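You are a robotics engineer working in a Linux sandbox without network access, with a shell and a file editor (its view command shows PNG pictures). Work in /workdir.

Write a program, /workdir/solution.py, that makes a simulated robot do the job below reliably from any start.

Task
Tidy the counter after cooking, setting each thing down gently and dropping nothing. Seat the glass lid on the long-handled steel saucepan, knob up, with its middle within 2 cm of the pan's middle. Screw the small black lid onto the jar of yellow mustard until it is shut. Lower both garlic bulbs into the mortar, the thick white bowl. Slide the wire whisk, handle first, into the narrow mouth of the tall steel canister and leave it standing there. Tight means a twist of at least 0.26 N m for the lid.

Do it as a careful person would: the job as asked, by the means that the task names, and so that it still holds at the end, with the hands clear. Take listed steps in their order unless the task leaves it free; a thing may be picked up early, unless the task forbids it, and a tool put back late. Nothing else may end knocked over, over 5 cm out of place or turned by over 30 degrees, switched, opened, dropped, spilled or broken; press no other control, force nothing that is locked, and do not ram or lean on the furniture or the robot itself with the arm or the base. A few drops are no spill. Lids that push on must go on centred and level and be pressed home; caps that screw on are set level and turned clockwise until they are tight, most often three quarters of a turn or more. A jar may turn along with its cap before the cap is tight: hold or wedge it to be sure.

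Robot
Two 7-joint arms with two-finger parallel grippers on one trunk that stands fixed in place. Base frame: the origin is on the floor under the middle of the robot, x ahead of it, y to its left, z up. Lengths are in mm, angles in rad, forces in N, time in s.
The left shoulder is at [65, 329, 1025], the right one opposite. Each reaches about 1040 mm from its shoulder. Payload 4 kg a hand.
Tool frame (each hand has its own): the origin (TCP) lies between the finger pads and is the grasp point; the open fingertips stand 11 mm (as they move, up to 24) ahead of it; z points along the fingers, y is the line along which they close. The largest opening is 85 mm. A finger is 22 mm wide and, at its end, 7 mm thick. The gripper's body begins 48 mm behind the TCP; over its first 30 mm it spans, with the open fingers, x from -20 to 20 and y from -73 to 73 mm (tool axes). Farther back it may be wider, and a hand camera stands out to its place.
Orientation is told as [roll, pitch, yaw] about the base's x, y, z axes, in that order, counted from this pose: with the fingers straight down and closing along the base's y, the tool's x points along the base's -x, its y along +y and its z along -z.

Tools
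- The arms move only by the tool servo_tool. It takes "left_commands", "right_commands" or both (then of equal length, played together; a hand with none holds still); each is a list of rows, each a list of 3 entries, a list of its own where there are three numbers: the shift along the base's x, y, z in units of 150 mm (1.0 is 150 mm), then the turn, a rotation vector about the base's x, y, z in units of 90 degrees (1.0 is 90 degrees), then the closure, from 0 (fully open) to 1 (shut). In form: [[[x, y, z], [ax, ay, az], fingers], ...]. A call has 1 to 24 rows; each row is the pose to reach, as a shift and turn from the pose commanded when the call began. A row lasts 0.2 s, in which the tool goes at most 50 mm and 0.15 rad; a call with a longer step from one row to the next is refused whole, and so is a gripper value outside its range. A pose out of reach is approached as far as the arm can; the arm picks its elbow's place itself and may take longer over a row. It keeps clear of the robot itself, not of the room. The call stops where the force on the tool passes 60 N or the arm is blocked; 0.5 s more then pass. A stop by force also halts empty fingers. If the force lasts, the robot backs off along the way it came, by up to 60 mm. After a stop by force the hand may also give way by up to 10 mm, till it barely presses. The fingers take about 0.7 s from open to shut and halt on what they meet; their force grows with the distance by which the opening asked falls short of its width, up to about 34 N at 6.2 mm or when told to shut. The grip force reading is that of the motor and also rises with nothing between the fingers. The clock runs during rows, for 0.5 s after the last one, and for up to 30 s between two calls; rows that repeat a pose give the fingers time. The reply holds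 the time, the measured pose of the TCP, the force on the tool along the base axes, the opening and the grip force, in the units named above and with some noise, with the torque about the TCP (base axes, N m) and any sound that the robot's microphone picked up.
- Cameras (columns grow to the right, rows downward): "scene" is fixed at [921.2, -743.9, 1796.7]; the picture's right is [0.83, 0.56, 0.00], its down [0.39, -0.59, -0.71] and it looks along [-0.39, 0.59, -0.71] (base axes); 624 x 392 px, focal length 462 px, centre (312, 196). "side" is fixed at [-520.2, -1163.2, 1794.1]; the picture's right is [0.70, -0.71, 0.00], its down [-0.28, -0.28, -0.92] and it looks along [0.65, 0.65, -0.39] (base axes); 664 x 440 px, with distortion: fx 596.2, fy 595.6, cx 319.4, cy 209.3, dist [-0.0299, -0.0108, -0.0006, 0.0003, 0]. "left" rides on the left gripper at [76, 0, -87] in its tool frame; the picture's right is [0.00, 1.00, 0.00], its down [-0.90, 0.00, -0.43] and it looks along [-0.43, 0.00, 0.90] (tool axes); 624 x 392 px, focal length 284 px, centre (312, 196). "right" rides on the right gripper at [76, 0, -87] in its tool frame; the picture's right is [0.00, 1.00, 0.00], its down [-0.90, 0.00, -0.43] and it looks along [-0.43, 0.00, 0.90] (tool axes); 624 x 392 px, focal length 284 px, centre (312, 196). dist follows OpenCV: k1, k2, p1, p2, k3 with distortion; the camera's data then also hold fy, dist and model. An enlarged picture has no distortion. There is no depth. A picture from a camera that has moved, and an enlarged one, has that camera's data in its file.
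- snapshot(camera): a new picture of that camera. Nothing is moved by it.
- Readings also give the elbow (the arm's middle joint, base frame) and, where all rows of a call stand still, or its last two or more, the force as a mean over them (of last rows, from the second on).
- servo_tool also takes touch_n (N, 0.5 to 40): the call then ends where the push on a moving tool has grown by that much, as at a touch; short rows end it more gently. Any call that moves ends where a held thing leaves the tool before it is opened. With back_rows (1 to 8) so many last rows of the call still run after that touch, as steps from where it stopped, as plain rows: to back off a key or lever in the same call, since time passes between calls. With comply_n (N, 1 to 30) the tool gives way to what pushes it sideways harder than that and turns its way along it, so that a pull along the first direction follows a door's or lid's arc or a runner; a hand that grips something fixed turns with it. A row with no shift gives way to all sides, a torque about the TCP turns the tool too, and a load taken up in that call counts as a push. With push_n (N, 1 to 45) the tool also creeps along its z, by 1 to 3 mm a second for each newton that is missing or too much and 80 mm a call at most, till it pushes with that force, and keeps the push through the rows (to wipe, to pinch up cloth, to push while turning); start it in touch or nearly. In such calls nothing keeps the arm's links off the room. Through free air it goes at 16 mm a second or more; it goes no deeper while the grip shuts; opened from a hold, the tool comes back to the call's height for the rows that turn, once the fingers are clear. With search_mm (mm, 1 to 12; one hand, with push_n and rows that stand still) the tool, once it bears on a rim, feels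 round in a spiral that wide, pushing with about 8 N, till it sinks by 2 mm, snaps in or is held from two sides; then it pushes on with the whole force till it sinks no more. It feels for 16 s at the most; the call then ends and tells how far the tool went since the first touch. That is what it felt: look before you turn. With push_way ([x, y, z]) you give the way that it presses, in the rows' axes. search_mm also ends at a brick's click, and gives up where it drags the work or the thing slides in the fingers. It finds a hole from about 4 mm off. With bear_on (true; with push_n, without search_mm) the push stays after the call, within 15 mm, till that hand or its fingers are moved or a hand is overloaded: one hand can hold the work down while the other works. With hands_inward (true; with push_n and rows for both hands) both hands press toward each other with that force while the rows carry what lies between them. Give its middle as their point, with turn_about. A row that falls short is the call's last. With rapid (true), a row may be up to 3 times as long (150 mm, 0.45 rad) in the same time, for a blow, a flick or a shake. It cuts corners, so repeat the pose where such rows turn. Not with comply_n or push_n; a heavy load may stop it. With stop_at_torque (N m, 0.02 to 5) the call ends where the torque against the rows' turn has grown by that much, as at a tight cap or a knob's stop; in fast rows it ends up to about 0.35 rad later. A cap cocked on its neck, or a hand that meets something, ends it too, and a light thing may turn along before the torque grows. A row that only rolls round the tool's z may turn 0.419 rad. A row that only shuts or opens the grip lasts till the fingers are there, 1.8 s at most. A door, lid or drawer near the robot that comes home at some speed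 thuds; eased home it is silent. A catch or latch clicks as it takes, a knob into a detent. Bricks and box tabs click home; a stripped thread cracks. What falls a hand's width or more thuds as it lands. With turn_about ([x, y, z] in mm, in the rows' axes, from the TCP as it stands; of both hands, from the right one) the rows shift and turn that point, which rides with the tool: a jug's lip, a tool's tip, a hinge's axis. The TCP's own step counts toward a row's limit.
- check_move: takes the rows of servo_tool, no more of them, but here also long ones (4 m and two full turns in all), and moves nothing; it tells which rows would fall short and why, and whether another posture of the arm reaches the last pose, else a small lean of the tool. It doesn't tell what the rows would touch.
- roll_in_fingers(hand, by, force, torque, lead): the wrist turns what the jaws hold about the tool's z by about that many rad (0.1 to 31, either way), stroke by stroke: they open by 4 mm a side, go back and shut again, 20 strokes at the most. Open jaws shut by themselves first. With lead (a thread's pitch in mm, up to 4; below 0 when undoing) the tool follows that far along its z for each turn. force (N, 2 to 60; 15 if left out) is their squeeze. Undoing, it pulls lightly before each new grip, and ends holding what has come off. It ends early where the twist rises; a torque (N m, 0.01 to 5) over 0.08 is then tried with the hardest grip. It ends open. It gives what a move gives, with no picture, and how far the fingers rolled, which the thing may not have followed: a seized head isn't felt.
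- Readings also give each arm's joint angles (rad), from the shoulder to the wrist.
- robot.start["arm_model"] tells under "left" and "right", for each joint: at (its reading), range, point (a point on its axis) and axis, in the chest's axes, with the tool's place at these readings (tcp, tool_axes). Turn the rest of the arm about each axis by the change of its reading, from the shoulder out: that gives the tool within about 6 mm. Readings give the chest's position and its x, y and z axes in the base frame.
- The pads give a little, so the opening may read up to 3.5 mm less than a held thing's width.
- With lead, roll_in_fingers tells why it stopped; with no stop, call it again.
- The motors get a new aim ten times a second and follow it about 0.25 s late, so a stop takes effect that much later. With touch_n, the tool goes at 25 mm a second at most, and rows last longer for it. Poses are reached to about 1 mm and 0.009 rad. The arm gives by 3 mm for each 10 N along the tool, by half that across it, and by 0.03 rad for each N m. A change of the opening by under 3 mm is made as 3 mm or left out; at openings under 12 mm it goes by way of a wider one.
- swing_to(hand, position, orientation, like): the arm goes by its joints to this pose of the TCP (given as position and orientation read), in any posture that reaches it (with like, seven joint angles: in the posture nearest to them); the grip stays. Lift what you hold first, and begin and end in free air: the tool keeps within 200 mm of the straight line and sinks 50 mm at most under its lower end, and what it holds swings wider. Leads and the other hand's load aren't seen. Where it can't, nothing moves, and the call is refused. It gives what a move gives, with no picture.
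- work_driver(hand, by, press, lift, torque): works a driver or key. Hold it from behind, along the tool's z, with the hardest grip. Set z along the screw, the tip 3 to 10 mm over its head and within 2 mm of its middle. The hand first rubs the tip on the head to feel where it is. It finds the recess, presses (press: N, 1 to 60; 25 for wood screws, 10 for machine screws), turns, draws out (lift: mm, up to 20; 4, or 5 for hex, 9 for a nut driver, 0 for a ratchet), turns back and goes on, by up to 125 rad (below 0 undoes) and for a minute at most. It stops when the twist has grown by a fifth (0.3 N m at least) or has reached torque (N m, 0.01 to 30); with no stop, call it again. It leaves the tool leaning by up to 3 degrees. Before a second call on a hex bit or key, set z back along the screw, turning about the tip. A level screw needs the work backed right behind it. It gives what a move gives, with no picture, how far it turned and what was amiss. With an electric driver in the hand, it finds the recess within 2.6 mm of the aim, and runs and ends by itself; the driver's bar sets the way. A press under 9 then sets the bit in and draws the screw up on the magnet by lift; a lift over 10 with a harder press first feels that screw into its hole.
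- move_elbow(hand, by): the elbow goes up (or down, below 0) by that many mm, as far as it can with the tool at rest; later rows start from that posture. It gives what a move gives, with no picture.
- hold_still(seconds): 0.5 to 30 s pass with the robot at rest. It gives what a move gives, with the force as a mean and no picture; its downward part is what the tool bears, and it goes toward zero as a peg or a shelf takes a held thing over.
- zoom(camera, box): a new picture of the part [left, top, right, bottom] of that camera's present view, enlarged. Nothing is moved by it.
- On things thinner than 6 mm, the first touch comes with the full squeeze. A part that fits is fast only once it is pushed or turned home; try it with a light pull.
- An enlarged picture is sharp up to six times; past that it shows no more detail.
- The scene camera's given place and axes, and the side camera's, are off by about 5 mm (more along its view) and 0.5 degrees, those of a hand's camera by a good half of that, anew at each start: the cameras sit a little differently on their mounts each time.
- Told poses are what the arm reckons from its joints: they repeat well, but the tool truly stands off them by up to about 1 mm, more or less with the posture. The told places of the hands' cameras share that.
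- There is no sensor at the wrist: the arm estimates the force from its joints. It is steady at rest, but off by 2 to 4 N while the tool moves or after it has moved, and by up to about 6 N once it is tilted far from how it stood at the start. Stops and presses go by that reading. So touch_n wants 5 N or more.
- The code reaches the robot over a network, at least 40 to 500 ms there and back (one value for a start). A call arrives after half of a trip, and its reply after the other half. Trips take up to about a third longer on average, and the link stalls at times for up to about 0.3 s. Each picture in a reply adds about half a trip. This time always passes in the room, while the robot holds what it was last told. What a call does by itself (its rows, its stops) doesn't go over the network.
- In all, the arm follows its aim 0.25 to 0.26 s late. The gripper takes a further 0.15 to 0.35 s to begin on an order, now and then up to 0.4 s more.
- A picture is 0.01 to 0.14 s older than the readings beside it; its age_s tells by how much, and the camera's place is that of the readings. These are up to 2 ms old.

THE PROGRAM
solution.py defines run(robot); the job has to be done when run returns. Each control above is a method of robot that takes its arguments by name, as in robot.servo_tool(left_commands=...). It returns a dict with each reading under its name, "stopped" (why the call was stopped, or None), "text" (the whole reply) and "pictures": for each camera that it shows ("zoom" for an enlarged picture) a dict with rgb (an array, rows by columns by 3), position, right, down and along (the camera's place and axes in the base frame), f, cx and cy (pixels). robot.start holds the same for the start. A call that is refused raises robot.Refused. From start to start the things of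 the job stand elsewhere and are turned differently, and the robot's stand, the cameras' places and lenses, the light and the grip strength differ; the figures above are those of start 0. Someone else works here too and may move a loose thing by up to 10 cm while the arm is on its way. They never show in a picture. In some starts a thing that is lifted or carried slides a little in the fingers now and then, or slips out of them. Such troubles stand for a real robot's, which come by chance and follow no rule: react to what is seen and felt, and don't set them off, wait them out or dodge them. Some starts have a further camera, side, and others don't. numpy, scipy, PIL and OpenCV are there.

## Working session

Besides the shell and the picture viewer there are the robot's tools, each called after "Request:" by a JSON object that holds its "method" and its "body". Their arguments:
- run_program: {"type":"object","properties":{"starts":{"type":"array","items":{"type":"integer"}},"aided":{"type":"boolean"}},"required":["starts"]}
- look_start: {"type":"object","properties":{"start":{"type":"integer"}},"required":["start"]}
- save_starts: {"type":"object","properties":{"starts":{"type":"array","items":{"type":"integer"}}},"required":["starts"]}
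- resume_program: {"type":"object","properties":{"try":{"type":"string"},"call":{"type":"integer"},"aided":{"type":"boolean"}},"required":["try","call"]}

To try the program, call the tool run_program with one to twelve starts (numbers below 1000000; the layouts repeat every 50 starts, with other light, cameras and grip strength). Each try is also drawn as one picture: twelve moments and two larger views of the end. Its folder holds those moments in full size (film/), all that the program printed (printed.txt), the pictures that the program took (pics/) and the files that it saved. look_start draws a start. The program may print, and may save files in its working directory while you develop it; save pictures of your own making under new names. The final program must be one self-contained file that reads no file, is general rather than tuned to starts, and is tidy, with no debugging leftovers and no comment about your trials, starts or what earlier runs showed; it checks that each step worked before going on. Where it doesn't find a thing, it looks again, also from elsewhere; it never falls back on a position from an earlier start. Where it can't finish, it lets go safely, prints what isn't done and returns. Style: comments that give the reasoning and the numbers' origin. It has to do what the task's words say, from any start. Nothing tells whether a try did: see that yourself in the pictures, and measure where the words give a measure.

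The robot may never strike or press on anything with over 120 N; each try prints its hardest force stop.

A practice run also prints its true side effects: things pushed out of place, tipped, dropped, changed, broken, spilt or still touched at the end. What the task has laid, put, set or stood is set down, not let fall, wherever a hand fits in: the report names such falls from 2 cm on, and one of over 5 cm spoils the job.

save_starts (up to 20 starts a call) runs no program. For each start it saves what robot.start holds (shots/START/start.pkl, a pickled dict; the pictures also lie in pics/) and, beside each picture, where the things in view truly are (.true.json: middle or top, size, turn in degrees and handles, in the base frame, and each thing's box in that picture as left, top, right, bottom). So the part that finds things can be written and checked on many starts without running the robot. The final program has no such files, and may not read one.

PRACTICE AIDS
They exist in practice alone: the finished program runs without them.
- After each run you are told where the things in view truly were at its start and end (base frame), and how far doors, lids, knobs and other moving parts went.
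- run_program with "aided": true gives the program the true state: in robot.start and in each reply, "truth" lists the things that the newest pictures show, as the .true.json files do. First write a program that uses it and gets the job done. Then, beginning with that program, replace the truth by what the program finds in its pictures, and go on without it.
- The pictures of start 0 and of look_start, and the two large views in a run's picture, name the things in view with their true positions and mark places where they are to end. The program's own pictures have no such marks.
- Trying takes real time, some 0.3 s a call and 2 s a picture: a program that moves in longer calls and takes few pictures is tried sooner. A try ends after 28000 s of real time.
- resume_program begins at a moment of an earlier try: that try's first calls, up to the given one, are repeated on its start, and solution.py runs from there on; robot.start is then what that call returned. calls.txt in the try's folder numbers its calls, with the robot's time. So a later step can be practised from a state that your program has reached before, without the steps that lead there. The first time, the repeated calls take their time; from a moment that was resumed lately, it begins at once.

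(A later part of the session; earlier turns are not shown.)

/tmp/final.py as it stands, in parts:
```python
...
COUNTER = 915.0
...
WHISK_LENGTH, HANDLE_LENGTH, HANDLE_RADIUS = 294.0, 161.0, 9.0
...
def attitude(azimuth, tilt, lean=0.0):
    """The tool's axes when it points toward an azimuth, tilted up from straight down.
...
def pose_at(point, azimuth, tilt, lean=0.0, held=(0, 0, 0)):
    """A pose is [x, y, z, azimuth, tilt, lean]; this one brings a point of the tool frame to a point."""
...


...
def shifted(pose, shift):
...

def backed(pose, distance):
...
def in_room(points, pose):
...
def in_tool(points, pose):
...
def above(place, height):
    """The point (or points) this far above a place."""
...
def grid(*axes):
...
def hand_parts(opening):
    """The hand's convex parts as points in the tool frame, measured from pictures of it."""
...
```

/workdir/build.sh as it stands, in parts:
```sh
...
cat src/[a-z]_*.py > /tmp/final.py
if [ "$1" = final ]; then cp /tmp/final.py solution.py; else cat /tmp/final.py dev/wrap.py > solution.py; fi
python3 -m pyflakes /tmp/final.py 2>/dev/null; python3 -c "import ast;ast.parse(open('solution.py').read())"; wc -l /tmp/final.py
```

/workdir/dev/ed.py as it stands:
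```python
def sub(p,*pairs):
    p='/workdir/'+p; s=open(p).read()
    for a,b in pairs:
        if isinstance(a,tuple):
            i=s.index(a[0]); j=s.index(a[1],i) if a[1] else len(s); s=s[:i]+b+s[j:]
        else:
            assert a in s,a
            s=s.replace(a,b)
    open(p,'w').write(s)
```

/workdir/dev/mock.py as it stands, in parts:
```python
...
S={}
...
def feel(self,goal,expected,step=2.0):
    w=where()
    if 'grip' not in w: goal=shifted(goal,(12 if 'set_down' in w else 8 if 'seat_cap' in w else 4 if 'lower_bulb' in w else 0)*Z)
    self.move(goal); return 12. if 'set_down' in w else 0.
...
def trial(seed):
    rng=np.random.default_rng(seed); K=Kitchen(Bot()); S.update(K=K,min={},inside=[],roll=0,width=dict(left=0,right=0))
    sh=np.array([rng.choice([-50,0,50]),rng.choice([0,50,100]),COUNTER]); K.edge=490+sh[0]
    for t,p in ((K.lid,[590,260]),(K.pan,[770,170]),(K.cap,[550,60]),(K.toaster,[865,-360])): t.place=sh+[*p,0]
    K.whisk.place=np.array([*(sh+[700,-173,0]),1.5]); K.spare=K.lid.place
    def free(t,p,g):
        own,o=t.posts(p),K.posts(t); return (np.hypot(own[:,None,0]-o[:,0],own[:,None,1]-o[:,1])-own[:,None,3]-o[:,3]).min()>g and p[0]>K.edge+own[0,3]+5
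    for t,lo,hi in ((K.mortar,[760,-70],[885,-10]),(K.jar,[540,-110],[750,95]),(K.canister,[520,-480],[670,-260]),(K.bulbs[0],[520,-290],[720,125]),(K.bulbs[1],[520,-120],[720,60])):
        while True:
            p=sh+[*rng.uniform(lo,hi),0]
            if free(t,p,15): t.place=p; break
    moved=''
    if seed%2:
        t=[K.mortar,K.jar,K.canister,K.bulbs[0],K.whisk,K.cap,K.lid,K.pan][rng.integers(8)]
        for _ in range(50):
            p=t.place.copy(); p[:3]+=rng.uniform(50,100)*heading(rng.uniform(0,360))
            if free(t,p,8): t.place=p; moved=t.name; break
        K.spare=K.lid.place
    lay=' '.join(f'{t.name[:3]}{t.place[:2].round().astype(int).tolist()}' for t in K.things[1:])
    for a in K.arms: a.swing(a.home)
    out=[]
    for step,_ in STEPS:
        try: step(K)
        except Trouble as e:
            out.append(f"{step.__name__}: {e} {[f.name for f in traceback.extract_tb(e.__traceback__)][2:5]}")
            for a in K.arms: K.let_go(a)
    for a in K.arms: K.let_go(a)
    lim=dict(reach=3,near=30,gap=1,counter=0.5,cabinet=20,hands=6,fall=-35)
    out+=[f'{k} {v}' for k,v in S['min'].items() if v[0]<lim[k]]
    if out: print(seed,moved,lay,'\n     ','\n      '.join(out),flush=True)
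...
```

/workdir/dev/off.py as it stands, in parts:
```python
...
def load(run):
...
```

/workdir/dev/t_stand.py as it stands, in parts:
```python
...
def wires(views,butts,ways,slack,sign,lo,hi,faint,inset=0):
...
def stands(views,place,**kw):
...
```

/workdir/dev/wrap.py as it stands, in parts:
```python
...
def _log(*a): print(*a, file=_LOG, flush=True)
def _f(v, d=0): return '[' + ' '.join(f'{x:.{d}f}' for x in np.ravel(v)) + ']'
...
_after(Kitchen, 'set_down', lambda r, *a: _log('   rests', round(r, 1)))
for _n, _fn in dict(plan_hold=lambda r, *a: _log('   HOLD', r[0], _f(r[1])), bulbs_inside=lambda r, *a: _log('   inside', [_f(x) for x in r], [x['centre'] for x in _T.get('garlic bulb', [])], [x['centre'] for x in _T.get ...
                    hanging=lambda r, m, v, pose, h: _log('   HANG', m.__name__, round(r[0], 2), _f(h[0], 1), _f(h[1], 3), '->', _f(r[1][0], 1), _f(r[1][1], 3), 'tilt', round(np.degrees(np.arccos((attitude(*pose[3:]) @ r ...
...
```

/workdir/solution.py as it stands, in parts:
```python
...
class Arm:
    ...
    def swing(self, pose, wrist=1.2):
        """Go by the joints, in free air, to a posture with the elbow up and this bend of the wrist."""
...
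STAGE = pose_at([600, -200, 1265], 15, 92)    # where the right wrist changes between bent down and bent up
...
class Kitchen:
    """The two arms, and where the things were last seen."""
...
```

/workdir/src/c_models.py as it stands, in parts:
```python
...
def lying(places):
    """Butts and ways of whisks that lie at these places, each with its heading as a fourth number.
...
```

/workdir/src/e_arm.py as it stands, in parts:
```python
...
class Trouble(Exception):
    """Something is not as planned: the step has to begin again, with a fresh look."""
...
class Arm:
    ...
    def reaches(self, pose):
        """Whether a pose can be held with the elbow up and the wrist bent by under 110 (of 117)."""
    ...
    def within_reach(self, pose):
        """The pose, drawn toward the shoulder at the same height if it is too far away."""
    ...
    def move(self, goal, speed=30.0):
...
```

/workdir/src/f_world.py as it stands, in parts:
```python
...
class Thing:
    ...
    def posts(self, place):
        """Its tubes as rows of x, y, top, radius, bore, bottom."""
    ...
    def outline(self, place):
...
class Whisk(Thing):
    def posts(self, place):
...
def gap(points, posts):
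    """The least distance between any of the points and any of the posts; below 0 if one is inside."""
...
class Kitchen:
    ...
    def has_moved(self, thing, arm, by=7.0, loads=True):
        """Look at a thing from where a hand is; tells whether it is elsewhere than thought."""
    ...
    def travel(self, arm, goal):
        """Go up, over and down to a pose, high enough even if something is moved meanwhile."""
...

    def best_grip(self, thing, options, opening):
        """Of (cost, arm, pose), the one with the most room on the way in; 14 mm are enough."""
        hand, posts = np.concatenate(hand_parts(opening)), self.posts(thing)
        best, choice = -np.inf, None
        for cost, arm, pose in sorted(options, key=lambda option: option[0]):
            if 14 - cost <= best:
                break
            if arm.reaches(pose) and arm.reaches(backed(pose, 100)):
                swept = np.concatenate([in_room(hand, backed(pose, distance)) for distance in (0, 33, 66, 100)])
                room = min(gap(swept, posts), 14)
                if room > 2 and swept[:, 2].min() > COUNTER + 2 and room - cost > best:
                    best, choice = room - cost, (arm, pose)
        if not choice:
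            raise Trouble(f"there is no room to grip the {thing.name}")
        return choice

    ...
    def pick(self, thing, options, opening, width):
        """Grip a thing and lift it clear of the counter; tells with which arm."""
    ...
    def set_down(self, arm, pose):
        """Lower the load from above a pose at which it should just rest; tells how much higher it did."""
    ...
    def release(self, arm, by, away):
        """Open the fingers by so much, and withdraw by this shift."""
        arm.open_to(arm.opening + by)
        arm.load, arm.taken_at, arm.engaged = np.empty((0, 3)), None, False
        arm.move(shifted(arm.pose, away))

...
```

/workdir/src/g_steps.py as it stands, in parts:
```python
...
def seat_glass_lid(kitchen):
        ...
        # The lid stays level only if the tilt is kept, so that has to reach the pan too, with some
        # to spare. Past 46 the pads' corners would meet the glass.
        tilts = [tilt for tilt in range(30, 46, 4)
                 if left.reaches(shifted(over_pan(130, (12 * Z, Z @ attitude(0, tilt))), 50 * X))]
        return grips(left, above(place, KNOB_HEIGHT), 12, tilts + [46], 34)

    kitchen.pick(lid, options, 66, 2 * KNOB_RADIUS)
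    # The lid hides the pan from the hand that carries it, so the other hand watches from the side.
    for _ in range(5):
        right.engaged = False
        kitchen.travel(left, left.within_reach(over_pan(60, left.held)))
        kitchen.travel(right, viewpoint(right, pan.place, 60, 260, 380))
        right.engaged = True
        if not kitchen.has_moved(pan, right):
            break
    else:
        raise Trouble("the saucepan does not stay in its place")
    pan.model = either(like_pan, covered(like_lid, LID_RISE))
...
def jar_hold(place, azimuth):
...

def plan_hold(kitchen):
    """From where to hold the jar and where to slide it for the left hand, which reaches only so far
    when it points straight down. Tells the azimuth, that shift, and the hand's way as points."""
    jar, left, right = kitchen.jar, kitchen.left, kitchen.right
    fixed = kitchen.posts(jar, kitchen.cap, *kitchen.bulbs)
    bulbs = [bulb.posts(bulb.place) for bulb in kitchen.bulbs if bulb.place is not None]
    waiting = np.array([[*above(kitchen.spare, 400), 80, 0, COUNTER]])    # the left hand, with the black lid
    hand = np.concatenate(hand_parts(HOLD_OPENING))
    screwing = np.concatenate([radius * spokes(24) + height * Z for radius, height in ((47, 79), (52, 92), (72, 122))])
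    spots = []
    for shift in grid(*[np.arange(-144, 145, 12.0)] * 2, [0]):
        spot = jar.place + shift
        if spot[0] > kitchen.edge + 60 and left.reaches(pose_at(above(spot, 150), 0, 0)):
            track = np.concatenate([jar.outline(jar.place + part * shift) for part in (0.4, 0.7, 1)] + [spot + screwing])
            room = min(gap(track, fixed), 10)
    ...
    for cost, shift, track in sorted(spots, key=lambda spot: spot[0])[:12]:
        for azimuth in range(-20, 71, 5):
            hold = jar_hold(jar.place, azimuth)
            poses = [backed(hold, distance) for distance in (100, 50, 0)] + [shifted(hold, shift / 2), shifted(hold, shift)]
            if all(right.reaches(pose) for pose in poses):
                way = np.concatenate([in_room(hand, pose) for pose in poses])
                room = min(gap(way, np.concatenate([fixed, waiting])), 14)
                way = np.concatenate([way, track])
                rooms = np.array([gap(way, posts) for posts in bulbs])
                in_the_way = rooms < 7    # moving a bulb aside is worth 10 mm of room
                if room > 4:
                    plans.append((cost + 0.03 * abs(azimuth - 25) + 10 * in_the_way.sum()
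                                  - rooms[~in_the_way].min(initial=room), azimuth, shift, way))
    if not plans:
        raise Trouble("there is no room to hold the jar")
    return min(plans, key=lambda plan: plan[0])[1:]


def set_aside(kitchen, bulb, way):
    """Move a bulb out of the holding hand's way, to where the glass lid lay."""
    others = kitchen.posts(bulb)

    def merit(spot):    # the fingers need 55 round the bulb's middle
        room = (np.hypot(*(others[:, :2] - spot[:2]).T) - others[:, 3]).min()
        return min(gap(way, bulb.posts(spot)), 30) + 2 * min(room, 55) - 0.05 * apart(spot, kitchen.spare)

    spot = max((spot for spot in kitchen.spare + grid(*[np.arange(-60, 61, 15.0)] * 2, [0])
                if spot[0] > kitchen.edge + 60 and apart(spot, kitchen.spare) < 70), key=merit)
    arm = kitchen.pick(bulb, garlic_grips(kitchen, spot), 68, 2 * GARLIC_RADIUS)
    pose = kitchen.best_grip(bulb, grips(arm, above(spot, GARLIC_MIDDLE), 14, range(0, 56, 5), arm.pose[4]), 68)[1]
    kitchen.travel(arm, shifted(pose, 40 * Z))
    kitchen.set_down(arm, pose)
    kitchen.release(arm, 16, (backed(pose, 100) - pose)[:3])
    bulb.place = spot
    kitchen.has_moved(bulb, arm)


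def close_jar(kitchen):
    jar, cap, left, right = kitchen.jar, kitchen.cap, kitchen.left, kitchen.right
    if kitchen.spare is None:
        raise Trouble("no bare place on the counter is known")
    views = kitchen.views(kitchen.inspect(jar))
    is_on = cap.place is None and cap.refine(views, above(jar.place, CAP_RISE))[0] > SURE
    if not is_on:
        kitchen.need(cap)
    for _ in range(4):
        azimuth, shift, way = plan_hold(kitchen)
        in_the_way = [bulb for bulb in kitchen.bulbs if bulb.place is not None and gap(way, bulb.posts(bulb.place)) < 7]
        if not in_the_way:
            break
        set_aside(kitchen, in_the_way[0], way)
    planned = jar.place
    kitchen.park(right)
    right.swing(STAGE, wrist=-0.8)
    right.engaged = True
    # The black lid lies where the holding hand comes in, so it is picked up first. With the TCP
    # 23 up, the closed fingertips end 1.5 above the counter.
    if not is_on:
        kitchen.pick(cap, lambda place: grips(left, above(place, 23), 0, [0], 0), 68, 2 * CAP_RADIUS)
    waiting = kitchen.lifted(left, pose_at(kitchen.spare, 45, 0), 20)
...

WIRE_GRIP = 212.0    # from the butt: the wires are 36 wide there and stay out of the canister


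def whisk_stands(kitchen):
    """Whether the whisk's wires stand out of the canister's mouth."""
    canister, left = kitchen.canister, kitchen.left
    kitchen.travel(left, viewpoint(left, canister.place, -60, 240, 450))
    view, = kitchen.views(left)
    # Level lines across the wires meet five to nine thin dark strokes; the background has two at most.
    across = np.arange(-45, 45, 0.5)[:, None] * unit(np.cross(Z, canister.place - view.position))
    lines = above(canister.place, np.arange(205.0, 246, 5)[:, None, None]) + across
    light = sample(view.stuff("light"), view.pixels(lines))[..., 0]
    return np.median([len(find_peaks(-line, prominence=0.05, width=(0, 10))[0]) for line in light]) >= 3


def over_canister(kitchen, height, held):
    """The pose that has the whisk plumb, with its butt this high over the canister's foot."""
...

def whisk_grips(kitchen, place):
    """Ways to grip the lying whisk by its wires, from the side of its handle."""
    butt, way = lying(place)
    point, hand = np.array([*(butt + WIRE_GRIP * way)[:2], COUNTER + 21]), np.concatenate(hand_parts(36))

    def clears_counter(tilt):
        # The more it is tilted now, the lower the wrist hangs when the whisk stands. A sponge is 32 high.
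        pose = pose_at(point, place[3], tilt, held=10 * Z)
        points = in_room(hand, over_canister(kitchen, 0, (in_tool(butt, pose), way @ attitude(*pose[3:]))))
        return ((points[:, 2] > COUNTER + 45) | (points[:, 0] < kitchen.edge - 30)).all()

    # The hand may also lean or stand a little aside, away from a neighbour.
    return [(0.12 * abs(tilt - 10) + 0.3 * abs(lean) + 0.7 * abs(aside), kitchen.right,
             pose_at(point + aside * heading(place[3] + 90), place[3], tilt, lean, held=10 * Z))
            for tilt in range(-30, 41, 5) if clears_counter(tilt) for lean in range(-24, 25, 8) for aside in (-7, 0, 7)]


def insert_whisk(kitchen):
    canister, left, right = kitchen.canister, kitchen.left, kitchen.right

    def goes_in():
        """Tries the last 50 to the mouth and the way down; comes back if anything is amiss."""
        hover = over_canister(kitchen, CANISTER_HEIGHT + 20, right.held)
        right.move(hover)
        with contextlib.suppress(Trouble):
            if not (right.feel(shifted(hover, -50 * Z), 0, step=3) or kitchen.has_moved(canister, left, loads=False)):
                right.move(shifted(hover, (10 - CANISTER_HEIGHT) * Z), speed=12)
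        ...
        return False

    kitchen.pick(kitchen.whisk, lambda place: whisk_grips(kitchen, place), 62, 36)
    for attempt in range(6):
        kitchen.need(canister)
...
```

```bash
cd /workdir; python3 - <<'E'
import sys; sys.path.insert(0,'dev')
from ed import sub
sub('dev/mock.py',("4 if 'lower_bulb' in w else 0)*Z)","4 if 'lower_bulb' in w else 19 if 'goes_in' in w and expected else 0)*Z)"))
sub('src/f_world.py',("        arm.move(shifted(arm.pose, away))","        arm.move(arm.within_reach(shifted(arm.pose, away)))"))
E
export OMP_NUM_THREADS=1 OPENBLAS_NUM_THREADS=1; (python3 dev/mock.py 0 60 > /tmp/m0.txt 2>&1 &); python3 dev/mock.py 60 120 > /tmp/m1.txt 2>&1; sleep 20; cat /tmp/m0.txt /tmp/m1.txt | cut -c1-230
```

```text
5 glass lid gla[647, 435] sau[820, 270] can[628, -290] bla[600, 160] jar[650, 1] mor[911, 61] whi[750, -73] gar[579, -170] gar[770, 97] 
      reach (2.9, 'stow_garlic>lower_bulb>lower_bulb')
7 glass lid gla[641, 385] sau[820, 220] can[701, -429] bla[600, 110] jar[637, 2] mor[922, 27] whi[750, -123] gar[734, 91] gar[768, -31] 
      reach (-0.6, 'stow_garlic>lower_bulb>lower_bulb')
11 jar gla[540, 260] sau[720, 170] can[609, -465] bla[500, 60] jar[484, -7] mor[772, -34] whi[650, -173] gar[572, -15] gar[580, 57] 
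      near (13.5, 'close_jar>grip>travel')
13 black lid gla[640, 360] sau[820, 270] can[718, -317] bla[656, 211] jar[645, 6] mor[917, 79] whi[750, -73] gar[733, -156] gar[658, 127] 
      reach (2.5, 'stow_garlic>lower_bulb>lower_bulb')
18  gla[640, 310] sau[820, 220] can[657, -325] bla[600, 110] jar[708, 72] mor[900, -3] whi[750, -123] gar[698, -188] gar[596, -2] 
      reach (0.6, 'stow_garlic>lower_bulb>lower_bulb')
22  gla[640, 310] sau[820, 220] can[653, -296] bla[600, 110] jar[766, -49] mor[892, 8] whi[750, -123] gar[580, -42] gar[672, 50] 
      sheathe_whisk: there is no room to grip the whisk ['insert_whisk', 'pick', '_w']
25 black lid gla[590, 260] sau[770, 170] can[549, -262] bla[595, 112] jar[617, -110] mor[760, -57] whi[700, -173] gar[677, -240] gar[628, -13] 
      sheathe_whisk: there is no room to grip the whisk ['insert_whisk', 'pick', '_w']
29 canister gla[640, 260] sau[820, 170] can[676, -490] bla[600, 60] jar[646, -84] mor[873, -39] whi[750, -173] gar[694, 118] gar[742, -6] 
      reach (2.9, 'stow_garlic>lower_bulb>lower_bulb')
30  gla[540, 260] sau[720, 170] can[559, -425] bla[500, 60] jar[513, -28] mor[784, -23] whi[650, -173] gar[599, 84] gar[623, -10] 
      near (25.5, 'close_jar>grip>travel')
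35 saucepan gla[540, 310] sau[783, 267] can[606, -252] bla[500, 110] jar[490, 33] mor[767, 36] whi[650, -123] gar[651, 97] gar[542, -70] 
      near (18.7, 'close_jar>grip>travel')
43 whisk gla[590, 310] sau[770, 220] can[588, -220] bla[550, 110] jar[595, 26] mor[865, 15] whi[610, -143] gar[576, -65] gar[521, -14] 
      reach (2.5, 'stow_garlic>lower_bulb>lower_bulb')
46  gla[590, 360] sau[770, 270] can[528, -219] bla[550, 160] jar[645, 153] mor[770, 46] whi[700, -73] gar[675, -162] gar[541, 50] 
      sheathe_whisk: there is no room to grip the whisk ['insert_whisk', 'pick', '_w']
53 canister gla[640, 260] sau[820, 170] can[643, -391] bla[600, 60] jar[786, -89] mor[900, -50] whi[750, -173] gar[630, -41] gar[696, -87] 
      close_jar: there is no room to hold the jar ['plan_hold']
72  gla[640, 360] sau[820, 270] can[578, -316] bla[600, 160] jar[655, 108] mor[811, 44] whi[750, -73] gar[661, 21] gar[607, 57] 
      sheathe_whisk: there is no room to grip the whisk ['insert_whisk', 'pick', '_w']
75 whisk gla[590, 260] sau[770, 170] can[643, -475] bla[550, 60] jar[543, -25] mor[779, -30] whi[783, -228] gar[689, -123] gar[653, 31] 
      sheathe_whisk: there is no room to grip the whisk ['insert_whisk', 'pick', '_w']
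78  gla[640, 310] sau[820, 220] can[655, -346] bla[600, 110] jar[766, 16] mor[924, 11] whi[750, -123] gar[635, 1] gar[705, 83] 
      reach (2.0, 'stow_garlic>lower_bulb>lower_bulb')
79 glass lid gla[585, 423] sau[720, 270] can[489, -275] bla[500, 160] jar[498, 8] mor[719, 85] whi[650, -73] gar[545, -147] gar[594, 72] 
      near (23.1, 'close_jar>grip>travel')
82  gla[640, 360] sau[820, 270] can[711, -331] bla[600, 160] jar[796, 74] mor[917, 43] whi[750, -73] gar[599, 25] gar[669, 117] 
      reach (1.5, 'stow_garlic>lower_bulb>lower_bulb')
85 mortar gla[640, 260] sau[820, 170] can[689, -429] bla[600, 60] jar[690, 70] mor[932, -24] whi[750, -173] gar[675, -231] gar[673, -106] 
      reach (1.7, 'stow_garlic>lower_bulb>lower_bulb')
91 mortar gla[640, 260] sau[820, 170] can[704, -392] bla[600, 60] jar[780, -52] mor[1017, -47] whi[750, -173] gar[665, -62] gar[730, -4] 
      reach (-4.0, 'stow_garlic>lower_bulb>lower_bulb')
      fall (-42.4, '')
93 canister gla[640, 360] sau[820, 270] can[671, -139] bla[600, 160] jar[681, 126] mor[878, 58] whi[750, -73] gar[770, -128] gar[757, 23] 
      stow_garlic: there is no room to grip the garlic ['lower_bulb', 'lower_bulb', 'pick']
94  gla[540, 260] sau[720, 170] can[509, -356] bla[500, 60] jar[500, -42] mor[809, -27] whi[650, -173] gar[664, -83] gar[632, 37] 
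      near (16.7, 'close_jar>grip>travel')
103 saucepan gla[590, 260] sau[743, 120] can[619, -326] bla[550, 60] jar[562, -51] mor[788, -59] whi[700, -173] gar[668, -108] gar[534, -116] 
      sheathe_whisk: there is no room to grip the whisk ['insert_whisk', 'pick', '_w']
106  gla[590, 360] sau[770, 270] can[541, -308] bla[550, 160] jar[637, 188] mor[765, 37] whi[700, -73] gar[531, 74] gar[600, 73] 
      sheathe_whisk: there is no room to grip the whisk ['insert_whisk', 'pick', '_w']
108  gla[540, 360] sau[720, 270] can[604, -283] bla[500, 160] jar[506, 88] mor[754, 44] whi[650, -73] gar[594, 31] gar[621, 95] 
      near (22.2, 'close_jar>grip>travel')
112  gla[540, 260] sau[720, 170] can[544, -298] bla[500, 60] jar[494, -94] mor[816, -22] whi[650, -173] gar[614, -269] gar[634, 54] 
      near (22.2, 'close_jar>grip>travel')
113 saucepan gla[540, 260] sau[771, 137] can[496, -470] bla[500, 60] jar[618, -16] mor[729, -61] whi[650, -173] gar[612, -87] gar[500, -70] 
      sheathe_whisk: there is no room to grip the whisk ['insert_whisk', 'pick', '_w']
115 mortar gla[590, 360] sau[770, 270] can[538, -242] bla[550, 160] jar[712, -10] mor[784, 96] whi[700, -73] gar[606, -128] gar[556, 62] 
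      sheathe_whisk: there is no room to grip the whisk ['insert_whisk', 'pick', '_w']
117 whisk gla[540, 360] sau[720, 270] can[515, -226] bla[500, 160] jar[566, 95] mor[730, 66] whi[641, -124] gar[582, 168] gar[533, -20] 
      sheathe_whisk: there is no room to grip the whisk ['insert_whisk', 'pick', '_w']
119 jar gla[590, 360] sau[770, 270] can[652, -336] bla[550, 160] jar[689, -18] mor[852, 79] whi[700, -73] gar[654, 64] gar[592, 3] 
      close_jar: there is no room to hold the jar ['plan_hold']
```

```bash
cd /workdir; cat dev/off.py | head -50; ls shots | tr '\n' ' '; grep -n "def whisk_grips" -A22 old/src_017/g_steps.py | head -40
```

```text
import pickle,glob,sys,os,numpy as np,cv2
exec(''.join(open(f).read() for f in sorted(glob.glob('/workdir/src/[a-z]_*.py'))))
def load(run):
    d=glob.glob(f'/workdir/runs/{run}*')[0] if not run.startswith('/') else run
    D=pickle.load(open(d+'/data.pkl','rb')); files=sorted(f for f in glob.glob(d+'/pics/*.png') if not os.path.basename(f).startswith('000'))
    files.sort(key=lambda f:int(os.path.basename(f).split('_')[0]))
    assert len(files)==len(D),(len(files),len(D))
    for l,f in zip(D,files): l['file']=f; l['run']=os.path.basename(d)
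    return D
def hid(l,loads=True):
    o=[]
    for a in l['arms'].values():
        o+=[in_room(p,a['pose']) for p in hand_parts(a['opening'])]+[tube_points(backed(a['pose'],309.5)[:3],a['elbow'],46)]
        if loads: o.append(in_room(a['load'],a['pose']))
    return o
def view(l,loads=True,fix=None):
    p=dict(l['pic'],rgb=cv2.imread(l['file'])[...,::-1])
    return View(p,hid(l,loads),l['arms'][l['cam']]['fix'] if fix is None else fix)
def tru(l,name): return [np.array(x['centre']) for x in l['truth'] if x['name']==name]
def sheet(ls,cols=3,scale=0.8,loads=True,draw=None):
    ims=[]
    for l in ls:
        im=cv2.imread(l['file']); v=view(l,loads)
        c,_=cv2.findContours((v.clear<0.5).astype(np.uint8),cv2.RETR_LIST,cv2.CHAIN_APPROX_SIMPLE); cv2.drawContours(im,c,-1,(0,0,255),1)
        if draw: draw(im,v,l)
        cv2.putText(im,f"{l['run'][-10:]} {l['n']} {l['cam']}",(4,14),0,0.5,(0,255,255)); ims.append(im)
    while len(ims)%cols: ims.append(ims[0]*0)
    m=np.vstack([np.hstack(ims[i:i+cols]) for i in range(0,len(ims),cols)])
    cv2.imwrite('/tmp/m1.png',cv2.resize(m,None,fx=scale,fy=scale,interpolation=cv2.INTER_AREA))
def dots(im,v,pts,c=(0,255,0)):
    for p in v.pixels(np.reshape(pts,(-1,3))): cv2.circle(im,(int(p[0]),int(p[1])),1,c,-1)
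0 1 10 11 12 13 14 15 16 17 18 19 2 3 4 5 6 7 8 9 
```

```bash
cd /workdir; cat > dev/t_lay.py <<'E'
import json,glob,numpy as np
for s in range(20):
    T={}
    for f in glob.glob(f'/workdir/shots/{s}/**/*.true.json',recursive=True):
        t=json.load(open(f)); t=t['things'] if isinstance(t,dict) else t
        for x in t:
            c=tuple(int(v) for v in x.get('centre',x.get('middle',[0,0,0]))[:2])
            T.setdefault(x['name'],set()).add(c)
    l=np.array(list(T['saucepan lid'])[0])-[590,260]; l=(np.round(l/50)*50).astype(int)
    print(s,l,' '.join(f"{k[:6]}{[(np.array(c)-l).tolist() for c in T[k]]}" for k in ('mustard jar','mortar','whisk','steel canister','garlic bulb') if k in T))
print(T)
E
python3 dev/t_lay.py
```

```text
0 [0 0] mustar[[650, 90]] mortar[[860, -37]] whisk[[698, -173]] steel [[620, -462]] garlic[[612, -89], [735, -89]]
1 [50 50] mustar[[650, 90]] mortar[[870, -23]] whisk[[698, -173]] steel [[601, -440]] garlic[[682, -100], [566, -28]]
2 [0 0] mustar[[626, 91]] mortar[[799, -46]] whisk[[698, -173]] steel [[524, -402]] garlic[[635, 4], [595, -97]]
3 [ 0 50] mustar[[625, 63]] mortar[[854, -37]] whisk[[698, -173]] steel [[567, -434]] garlic[[596, -24], [675, -35]]
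4 [  0 100] mustar[[667, -42]] mortar[[846, -46]] whisk[[698, -173]] steel [[605, -399]] garlic[[524, -42], [592, -93]]
5 [-50  50] mustar[[672, -101]] mortar[[836, -34]] whisk[[698, -173]] steel [[605, -266]] garlic[[526, -105], [636, 36]]
6 [50  0] mustar[[542, -34]] mortar[[864, -42]] whisk[[698, -173]] steel [[616, -459]] garlic[[672, 20], [674, -93]]
7 [ 50 100] mustar[[650, 90]] mortar[[872, -42]] whisk[[698, -173]] steel [[607, -385]] garlic[[562, -249], [662, -108]]
8 [50 50] mustar[[637, 17]] mortar[[864, -37]] whisk[[698, -173]] steel [[533, -359]] garlic[[563, -109], [688, -72]]
9 [-50 100] mustar[[678, -98]] mortar[[866, -18]] whisk[[698, -173]] steel [[565, -420]] garlic[[688, -6], [678, -259]]
10 [50 50] mustar[[616, -38]] mortar[[877, -46]] whisk[[698, -173]] steel [[601, -474]] garlic[[591, -111], [697, 18]]
11 [ 0 50] mustar[[690, -16]] mortar[[834, -52]] whisk[[698, -173]] steel [[618, -445]] garlic[[663, -251], [588, -82]]
12 [ 0 50] mustar[[650, 90]] mortar[[868, -36]] whisk[[698, -173]] steel [[666, -416]] garlic[[672, -96], [568, -64]]
13 [-50  50] mustar[[673, 25]] mortar[[854, -59]] whisk[[698, -173]] steel [[531, -392]] garlic[[613, -95], [524, -36]]
14 [0 0] mustar[[621, 58]] mortar[[881, -54]] whisk[[698, -173]] steel [[563, -407]] garlic[[665, -37], [640, -290]]
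15 [ 0 50] mustar[[650, 90]] mortar[[854, -35]] whisk[[698, -173]] steel [[573, -336]] garlic[[672, -46], [585, -32]]
16 [-50  50] mustar[[747, 12]] mortar[[871, -16]] whisk[[698, -173]] steel [[575, -269]] garlic[[686, -64], [630, 121]]
17 [ 50 100] mustar[[642, -102]] mortar[[846, -32]] whisk[[698, -173]] steel [[618, -471]] garlic[[636, -6], [561, -106]]
18 [-50  50] mustar[[650, 90]] mortar[[793, -58]] whisk[[698, -173]] steel [[595, -391]] garlic[[641, -101], [530, -90]]
19 [-50  50] mustar[[650, 90]] mortar[[769, -36]] whisk[[698, -173]] steel [[629, -429]] garlic[[602, -106], [523, -102]]
{'saucepan lid': {(540, 310)}, 'saucepan': {(720, 303)}, 'mustard jar': {(600, 140)}, 'garlic bulb': {(552, -56), (473, -52)}, 'mortar': {(719, 14)}, 'whisk': {(648, -123)}, 'steel canister': {(579, -379)}, 'lid': {(500, 110)}, 'toaster browning dial': {(672, -340)}, 'sponge': {(600, -520)}, 'toaster cancel button': {(675, -280)}, 'toaster lever': {(781, -310)}}
```

```bash
cd /workdir; python3 - <<'E'
import sys; sys.path.insert(0,'dev')
from ed import sub
sub('src/g_steps.py',
(('def plan_hold(kitchen):','    waiting = np.array([[*above(kitchen.spare'),'''def plan_hold(kitchen, loose):
    """From where to hold the jar, and where to slide it for the left hand, which reaches only so far
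    when it points straight down. The loose things may be moved aside for that. Tells the azimuth,
    that shift and the hand's way as points, or None."""
    jar, left, right = kitchen.jar, kitchen.left, kitchen.right
    fixed = kitchen.posts(jar, kitchen.cap, *loose)
'''),
("rooms = np.array([gap(way, posts) for posts in bulbs])","rooms = np.array([gap(way, thing.posts(thing.place)) for thing in loose])"),
("# moving a bulb aside is worth","# moving a thing aside is worth"),
('''    if not plans:
        raise Trouble("there is no room to hold the jar")
    return min(plans, key=lambda plan: plan[0])[1:]
''','''    return min(plans, key=lambda plan: plan[0])[1:] if plans else None
'''),
('def set_aside(kitchen, bulb, way):','def shift_bulb(kitchen, bulb, way):'),
('''def close_jar(kitchen):''','''def whisk_grip(place, station, tilt, lean=0.0):
    """The pose that grips the lying whisk this far from its butt, with the tips 3 clear of the counter."""
    butt, way = lying(place)
    return pose_at(np.array([*(butt + station * way)[:2], COUNTER + 21]), place[3], tilt, lean,
                   held=(10 if station > HANDLE_LENGTH else 13) * Z)


def shift_whisk(kitchen, way):
    """Take the whisk by its handle and lay it nearby, out of a hand's way and with room to grip its wires."""
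    whisk, right = kitchen.whisk, kitchen.right
    others, hand = kitchen.posts(whisk), np.concatenate(hand_parts(62))[::4]

    def merit(place):
        poses = [whisk_grip(place, station, 10) for station in (110, WIRE_GRIP)]
        if lying(place)[0][0] < kitchen.edge + 15 or not all(right.reaches(backed(pose, 100)) for pose in poses):
            return -np.inf
        points = np.concatenate([in_room(hand, pose) for pose in poses] + [whisk.outline(place)])
        return min(gap(points, others), gap(way[::4], whisk.posts(place)), 20) - 0.02 * np.linalg.norm(place - whisk.place)

    def options(place):
        return [(0.03 * abs(station - 110) + 0.12 * abs(tilt - 10), right, whisk_grip(place, station, tilt))
                for station in (50, 80, 110, 140) for tilt in range(-20, 31, 10)]

    spot = max(whisk.place + grid(np.arange(-120, 61, 20), np.arange(-160, 161, 20), [0], np.arange(-45, 46, 15)), key=merit)
    kitchen.pick(whisk, options, 44, 16)
    pose = pose_at(lying(spot)[0], spot[3], right.taken_at[4], held=right.held[0])
    kitchen.travel(right, shifted(pose, 40 * Z))
    kitchen.set_down(right, pose)
    kitchen.release(right, 24, (backed(pose, 100) - pose)[:3])
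    whisk.place = spot
    kitchen.has_moved(whisk, right)


def close_jar(kitchen):'''),
(('''        azimuth, shift, way = plan_hold(kitchen)''','    planned = jar.place'),'''        bulbs, whisk = ([thing for thing in things if thing.place is not None] for things in (kitchen.bulbs, [kitchen.whisk]))
        plan = plan_hold(kitchen, bulbs) or plan_hold(kitchen, bulbs + whisk)
        if not plan:
            raise Trouble("there is no room to hold the jar")
        azimuth, shift, way = plan
        if whisk and gap(way, whisk[0].posts(whisk[0].place)) < 2:
            shift_whisk(kitchen, way)
        elif in_the_way := [bulb for bulb in bulbs if gap(way, bulb.posts(bulb.place)) < 7]:
            shift_bulb(kitchen, in_the_way[0], way)
        else:
            break
    else:
        raise Trouble("the way to the jar does not get clear")
'''),
(('def whisk_grips(kitchen, place):','def insert_whisk'),'''def wire_grips(kitchen, place):
    """Ways to grip the lying whisk by its wires; the hand may lean away from a neighbour."""
    butt, way = lying(place)
    hand = np.concatenate(hand_parts(36))

    def clears_counter(pose):
        # The more it is tilted now, the lower the wrist hangs when the whisk stands. A sponge is 32 high.
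        points = in_room(hand, over_canister(kitchen, 0, (in_tool(butt, pose), way @ attitude(*pose[3:]))))
        return ((points[:, 2] > COUNTER + 45) | (points[:, 0] < kitchen.edge - 30)).all()

    return [(0.12 * abs(tilt - 10) + 0.3 * abs(lean), kitchen.right, whisk_grip(place, WIRE_GRIP, tilt, lean))
            for tilt in range(-30, 41, 5) if clears_counter(whisk_grip(place, WIRE_GRIP, tilt))
            for lean in range(-16, 17, 8)]


'''),
('''    kitchen.pick(kitchen.whisk, lambda place: whisk_grips(kitchen, place), 62, 36)
''','''    try:
        kitchen.best_grip(kitchen.whisk, wire_grips(kitchen, kitchen.whisk.place), 62, least=6)
    except Trouble:
        shift_whisk(kitchen, np.empty((0, 3)))
    kitchen.pick(kitchen.whisk, lambda place: wire_grips(kitchen, place), 62, 36)
'''),
("    for _ in range(4):\n        bulbs, whisk","    for _ in range(5):\n        bulbs, whisk"),
('''WIRE_GRIP = 212.0    # from the butt: the wires are 36 wide there and stay out of the canister


''',''),
('''def whisk_grip(place''','''WIRE_GRIP = 212.0    # from the butt: the wires are 36 wide there and stay out of the canister


def whisk_grip(place'''),
)
sub('src/f_world.py',("def best_grip(self, thing, options, opening):","def best_grip(self, thing, options, opening, least=2):"),("if room > 2 and swept","if room > least and swept"))
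sub('dev/wrap.py',("plan_hold=lambda r, *a: _log('   HOLD', r[0], _f(r[1]))","plan_hold=lambda r, *a: _log('   HOLD', r and (r[0], _f(r[1])))"))
sub('dev/mock.py',("def whisk_stands","""s0=shift_whisk
def shift_whisk(K,way):
    p=K.whisk.place; s0(K,way); S['out'].append(f'whisk shifted {(K.whisk.place-p).round()} way {len(way)}')
h0=plan_hold
def plan_hold(K,l):
    r=h0(K,l)
    if r and len(sys.argv)==2: print('   hold',K.jar.place,r[:2],backed(jar_hold(K.jar.place,r[0]),409.5)[:3].round())
    return r
def whisk_stands"""),("    out=[]\n","    out=S['out']=[]\n"),("reach=3,","reach=-3,"))
E
export OMP_NUM_THREADS=1 OPENBLAS_NUM_THREADS=1; (python3 dev/mock.py 22,25,46,53,72,75,11,30 > /tmp/m0.txt 2>&1 &); python3 dev/mock.py 103,106,113,115,117,119,35,94,112 > /tmp/m1.txt 2>&1; sleep 10; cat /tmp/m0.txt /tmp/m1.txt | cut -c1-230
```

```text
   hold [765.76187788 -49.45505267 915.        ] (-20, array([-132.,  120.,    0.])) [ 387.   88. 1065.]
   hold [765.76187788 -49.45505267 915.        ] (-20, array([-132.,  120.,    0.])) [ 387.   88. 1065.]
22  gla[640, 310] sau[820, 220] can[653, -296] bla[600, 110] jar[766, -49] mor[892, 8] whi[750, -123] gar[580, -42] gar[672, 50] 
      whisk shifted [-80.  20.   0. -45.] way 0
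   hold [ 617.28615237 -109.58462736  915.        ] (-10, array([-60.,  48.,   0.])) [ 220.  -40. 1065.]
25 black lid gla[590, 260] sau[770, 170] can[549, -262] bla[595, 112] jar[617, -110] mor[760, -57] whi[700, -173] gar[677, -240] gar[628, -13] 
      whisk shifted [ -80. -160.    0.   45.] way 0
   hold [644.82079478 152.95554882 915.        ] (15, array([0., 0., 0.])) [ 255.   49. 1065.]
46  gla[590, 360] sau[770, 270] can[528, -219] bla[550, 160] jar[645, 153] mor[770, 46] whi[700, -73] gar[675, -162] gar[541, 50] 
      whisk shifted [-80.  20.   0. -45.] way 0
53 canister gla[640, 260] sau[820, 170] can[643, -391] bla[600, 60] jar[786, -89] mor[900, -50] whi[750, -173] gar[630, -41] gar[696, -87] 
      close_jar: there is no room to hold the jar []
      whisk shifted [-60. -60.   0.  30.] way 0
   hold [655.19554564 107.52810673 915.        ] (-5, array([-12.,   0.,   0.])) [ 253.  143. 1065.]
   hold [655.19554564 107.52810673 915.        ] (-5, array([-12.,   0.,   0.])) [ 253.  143. 1065.]
72  gla[640, 360] sau[820, 270] can[578, -316] bla[600, 160] jar[655, 108] mor[811, 44] whi[750, -73] gar[661, 21] gar[607, 57] 
      whisk shifted [-80. -80.   0.  45.] way 0
      gap (-8.7, 'shift_whisk>shift_whisk>release')
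   hold [542.64641658 -25.26921071 915.        ] (0, array([12.,  0.,  0.])) [ 139.  -25. 1065.]
75 whisk gla[590, 260] sau[770, 170] can[643, -475] bla[550, 60] jar[543, -25] mor[779, -30] whi[783, -228] gar[689, -123] gar[653, 31] 
      whisk shifted [-100.   40.    0.    0.] way 0
   hold [483.57432421  -7.38581851 915.        ] (5, array([24., 12.,  0.])) [  82.  -43. 1065.]
11 jar gla[540, 260] sau[720, 170] can[609, -465] bla[500, 60] jar[484, -7] mor[772, -34] whi[650, -173] gar[572, -15] gar[580, 57] 
      near (13.5, 'close_jar>grip>travel')
   hold [513.01187806 -28.24405616 915.        ] (0, array([0., 0., 0.])) [ 110.  -28. 1065.]
30  gla[540, 260] sau[720, 170] can[559, -425] bla[500, 60] jar[513, -28] mor[784, -23] whi[650, -173] gar[599, 84] gar[623, -10] 
      near (25.5, 'close_jar>grip>travel')
   hold [561.74811105 -50.73658339 915.        ] (0, array([0., 0., 0.])) [ 158.  -51. 1065.]
   hold [561.74811105 -50.73658339 915.        ] (0, array([0., 0., 0.])) [ 158.  -51. 1065.]
103 saucepan gla[590, 260] sau[743, 120] can[619, -326] bla[550, 60] jar[562, -51] mor[788, -59] whi[700, -173] gar[668, -108] gar[534, -116] 
      whisk shifted [-40. -20.   0.   0.] way 0
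   hold [637.49574726 187.71067039 915.        ] (15, array([0., 0., 0.])) [ 248.   83. 1065.]
106  gla[590, 360] sau[770, 270] can[541, -308] bla[550, 160] jar[637, 188] mor[765, 37] whi[700, -73] gar[531, 74] gar[600, 73] 
      whisk shifted [-80.  20.   0. -45.] way 0
   hold [618.20360754 -15.79564692 915.        ] (-20, array([-24.,  12.,   0.])) [ 239.  122. 1065.]
   hold [618.20360754 -15.79564692 915.        ] (-20, array([-24.,  12.,   0.])) [ 239.  122. 1065.]
113 saucepan gla[540, 260] sau[771, 137] can[496, -470] bla[500, 60] jar[618, -16] mor[729, -61] whi[650, -173] gar[612, -87] gar[500, -70] 
      whisk shifted [-80.  20.   0. -45.] way 0
   hold [712.44091715  -9.84178466 915.        ] (-20, array([-96.,  36.,   0.])) [ 333.  128. 1065.]
   hold [712.44091715  -9.84178466 915.        ] (-20, array([-96.,  36.,   0.])) [ 333.  128. 1065.]
115 mortar gla[590, 360] sau[770, 270] can[538, -242] bla[550, 160] jar[712, -10] mor[784, 96] whi[700, -73] gar[606, -128] gar[556, 62] 
      whisk shifted [-40. -40.   0.   0.] way 0
   hold [565.69791694  95.23744635 915.        ] (20, array([0., 0., 0.])) [ 187.  -43. 1065.]
117 whisk gla[540, 360] sau[720, 270] can[515, -226] bla[500, 160] jar[566, 95] mor[730, 66] whi[641, -124] gar[582, 168] gar[533, -20] 
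      whisk shifted [-20.  20.   0.  15.] way 0
   hold [688.5293217  -18.15309477 915.        ] (30, array([-84.,  24.,   0.])) [ 339. -220. 1065.]
   hold [688.5293217  -18.15309477 915.        ] (30, array([-84.,  24.,   0.])) [ 339. -220. 1065.]
   hold [688.5293217  -18.15309477 915.        ] (30, array([-84.,  24.,   0.])) [ 339. -220. 1065.]
119 jar gla[590, 360] sau[770, 270] can[652, -336] bla[550, 160] jar[689, -18] mor[852, 79] whi[700, -73] gar[654, 64] gar[592, 3] 
      whisk shifted [-20. -60.   0.  30.] way 6414
      whisk shifted [-100.    0.    0.   45.] way 0
   hold [490.18732453  32.924027   915.        ] (10, array([12.,  0.,  0.])) [  93.  -37. 1065.]
35 saucepan gla[540, 310] sau[783, 267] can[606, -252] bla[500, 110] jar[490, 33] mor[767, 36] whi[650, -123] gar[651, 97] gar[542, -70] 
      near (18.7, 'close_jar>grip>travel')
   hold [499.6133791  -42.46132943 915.        ] (0, array([12.,  0.,  0.])) [  96.  -42. 1065.]
94  gla[540, 260] sau[720, 170] can[509, -356] bla[500, 60] jar[500, -42] mor[809, -27] whi[650, -173] gar[664, -83] gar[632, 37] 
      near (16.7, 'close_jar>grip>travel')
   hold [493.65328921 -94.22592271 915.        ] (-10, array([12.,  0.,  0.])) [  97.  -24. 1065.]
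112  gla[540, 260] sau[720, 170] can[544, -298] bla[500, 60] jar[494, -94] mor[816, -22] whi[650, -173] gar[614, -269] gar[634, 54] 
      near (22.2, 'close_jar>grip>travel')
```

```bash
cd /workdir; grep -h HOLD runs/0{18,20,22}*/log.txt | sort | uniq -c | sort -k3n | awk '{printf "%s;",$0}' | tr -s ' '; cat > dev/x_trunk.py <<'E'

def run(robot):
    K = Kitchen(robot); R = K.right
    for a in K.arms: a.swing(a.home)
    R.swing(STAGE, wrist=-0.8)
    start = R.pose; back = attitude(*start[3:]).T
    f = open('log.txt', 'w')
    for x in (470, 510, 550, 590):
        for y in (-110, -30, 50, 130, 210):
            for az in range(-20, 71, 10):
                hold = jar_hold(np.array([x, y, COUNTER]), az)
                top = backed(hold, 100); top[2] = 1180
                poses = [(start + top) / 2, top, backed(hold, 100), backed(hold, 50), hold]
                rows = [[((p - start)[:3] / 150).tolist(), (Rotation.from_matrix(attitude(*p[3:]) @ back).as_rotvec() / (np.pi / 2)).tolist(), 0] for p in poses]
                w = backed(hold, 409.5)[:3]
                if np.linalg.norm(w - R.shoulder) < 200: continue
                try: t = robot.check_move(right_commands=rows)['text']
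                except robot.Refused as e: t = 'REFUSED ' + str(e)
                print(x, y, az, w.round(), [int(R.reaches(p)) for p in poses], t.replace('\n', ' | '), file=f, flush=True)
E
cat src/[a-z]_*.py dev/x_trunk.py > solution.py
```

```text
 2 HOLD -20 [-48 12 0]; 2 HOLD -20 [-48 48 0]; 1 HOLD -15 [0 0 0]; 1 HOLD -10 [0 0 0]; 1 HOLD -5 [-24 12 0]; 4 HOLD -5 [0 0 0]; 1 HOLD 5 [12 48 0]; 2 HOLD 5 [-72 36 0]; 1 HOLD 20 [-12 0 0]; 1 HOLD 25 [-24 0 0]; 1 HOLD 25 [-36 24 0]; 1 HOLD 25 [-48 12 0]; 2 HOLD 25 [-60 12 0]; 4 HOLD 25 [-24 24 0]; 5 HOLD 25 [-48 24 0]; 5 HOLD 25 [0 0 0]; 6 HOLD 25 [-12 0 0];
```

Request:
{"method": "run_program", "body": {"starts": [0], "aided": true}}

```text
start 0: the program ran to its end; ended at 51 s after 174 calls; force stops 0; side effects: none; picture: runs/023_start0/film.png
truly, at the start (base frame, mm): saucepan lid middle [590.0, 260.0, 944.0], turned -90.0 degrees; saucepan middle [770.0, 253.0, 964.0], turned 90.0 degrees; mustard jar middle [650.0, 90.0, 958.0], turned -90.0 degrees; garlic bulb middle [612.0, -89.0, 937.0], turned 70.0 degrees; mortar middle [860.0, -37.0, 960.0], turned 80.0 degrees; garlic bulb middle [735.0, -89.0, 937.0], turned -164.0 degrees; whisk middle [698.0, -173.0, 932.0], turned 101.0 degrees; steel canister middle [620.0, -462.0, 1005.0], turned -55.0 degrees; lid middle [550.0, 60.0, 921.0], turned -90.0 degrees; toaster cancel button middle [725.0, -330.0, 953.0], slid to -0.0 (shut 0.0, open 2.0); toaster browning dial middle [722.0, -390.0, 953.0], turned to 100.0 degrees (shut 0.0, open 250.0); sponge middle [650.0, -570.0, 931.0]
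truly, at the end (base frame, mm): saucepan lid middle [590.0, 260.0, 944.0], turned -90.0 degrees; saucepan middle [770.0, 253.0, 964.0], turned 90.0 degrees; mustard jar middle [650.0, 90.0, 958.0], turned -90.0 degrees; garlic bulb middle [612.0, -89.0, 937.0], turned 70.0 degrees; mortar middle [860.0, -37.0, 960.0], turned 80.0 degrees; garlic bulb middle [735.0, -89.0, 937.0], turned -164.0 degrees; whisk middle [698.0, -173.0, 932.0], turned 101.0 degrees; steel canister middle [620.0, -462.0, 1005.0], turned -55.0 degrees; toaster lever middle [831.0, -360.0, 1041.0], slid to -0.0 (shut 0.0, open 76.0); toaster middle [862.0, -360.0, 1010.0], turned -90.0 degrees; lid middle [550.0, 60.0, 921.0], turned -90.0 degrees
truly, parts that move: toaster cancel button slides from 0 (shut) to 2 (open) mm: -0 at the start, -0 to -0 on the way, -0 at the end; toaster browning dial turns from 0 (shut) to 250 (open) degrees: 100 at the start, 100 to 100 on the way, 100 at the end; toaster lever slides from 0 (shut) to 76 (open) mm: -0 at the start, -0 to -0 on the way, -0 at the end
```

```bash
cd /workdir; head -c 1500 runs/023_start0/log.txt; echo; python3 - <<'E'
import re,collections
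c=collections.Counter()
for l in open('/workdir/runs/023_start0/log.txt'):
    t=l.split('] ',2)[2]; c[re.sub(r'[-\d.]+','N',t)[:260]]+=1
for k,v in c.most_common(12): print(v,k)
E
```

```text
470 -110 -20 [  91.   28. 1065.] [1, 1, 1, 1, 1] every row is in reach
470 -110 -10 [  73.  -40. 1065.] [1, 1, 1, 0, 1] every row is in reach
470 -110 0 [  67. -110. 1065.] [1, 1, 0, 0, 0] right hand would fall short: row 3, 4, 5 (row 3: joint 4 at its end (1 is at the shoulder); short by 37.0 mm and 0.0 rad; another posture of the arm reaches the last pose)
470 -110 60 [ 268. -459. 1065.] [1, 1, 0, 0, 0] every row is in reach
470 -110 70 [ 332. -489. 1065.] [1, 1, 1, 1, 1] every row is in reach
470 -30 -20 [  91.  108. 1065.] [1, 1, 1, 1, 1] every row is in reach
470 -30 -10 [  73.   40. 1065.] [1, 1, 1, 1, 1] every row is in reach
470 -30 0 [  67.  -30. 1065.] [1, 1, 1, 1, 1] every row is in reach
470 -30 10 [  73. -100. 1065.] [1, 1, 0, 0, 0] every row is in reach
470 -30 60 [ 268. -379. 1065.] [1, 1, 0, 0, 0] right hand would fall short: row 3 (row 3: joint 4 at its end (1 is at the shoulder); short by 49.0 mm and 0.0 rad; another posture of the arm reaches the last pose)
470 -30 70 [ 332. -409. 1065.] [1, 1, 0, 1, 1] every row is in reach
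470 50 -20 [  91.  188. 1065.] [1, 1, 1, 1, 1] every row is in reach
470 50 -10 [  73.  120. 1065.] [1, 1, 1, 1, 1] every row is in reach
470 50 0 [  67.   50. 1065.] [1, 1, 1, 1, 1] every row is in reach
470 50 10 [  73.  -20. 1065.] [1, 1, 1, 1, 1] every row is in reach
470 50 20 [  91.  -88. 1065.] [1, 1, 0, 0, 1] every row is in reach
470 50 60 [ 268. -299. 1065.] [1, 1, 0, 0, 0] right hand would fall short: row 3 (row 3: joint 4 at
148 every row is in reach

12 right hand would fall short: row N (row N: joint N at its end (N is at the shoulder); short by N mm and N rad; another posture of the arm reaches the last pose)

3 right hand would fall short: row N, N (row N: joint N at its end (N is at the shoulder); short by N mm and N rad; another posture of the arm reaches the last pose)

2 right hand would fall short: row N, N (row N: the arm would meet the other arm; short by N mm and N rad; another posture of the arm reaches the last pose)

2 right hand would fall short: row N, N, N (row N: the arm would meet the other arm; short by N mm and N rad; another posture of the arm reaches the last pose)

2 right hand would fall short: row N (row N: the arm would meet the other arm; short by N mm and N rad; another posture of the arm reaches the last pose)

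1 right hand would fall short: row N, N, N (row N: joint N at its end (N is at the shoulder); short by N mm and N rad; another posture of the arm reaches the last pose)

1 right hand would fall short: row N, N, N (row N: the arm would meet the robot's body; short by N mm and N rad; another posture of the arm reaches the last pose)
```

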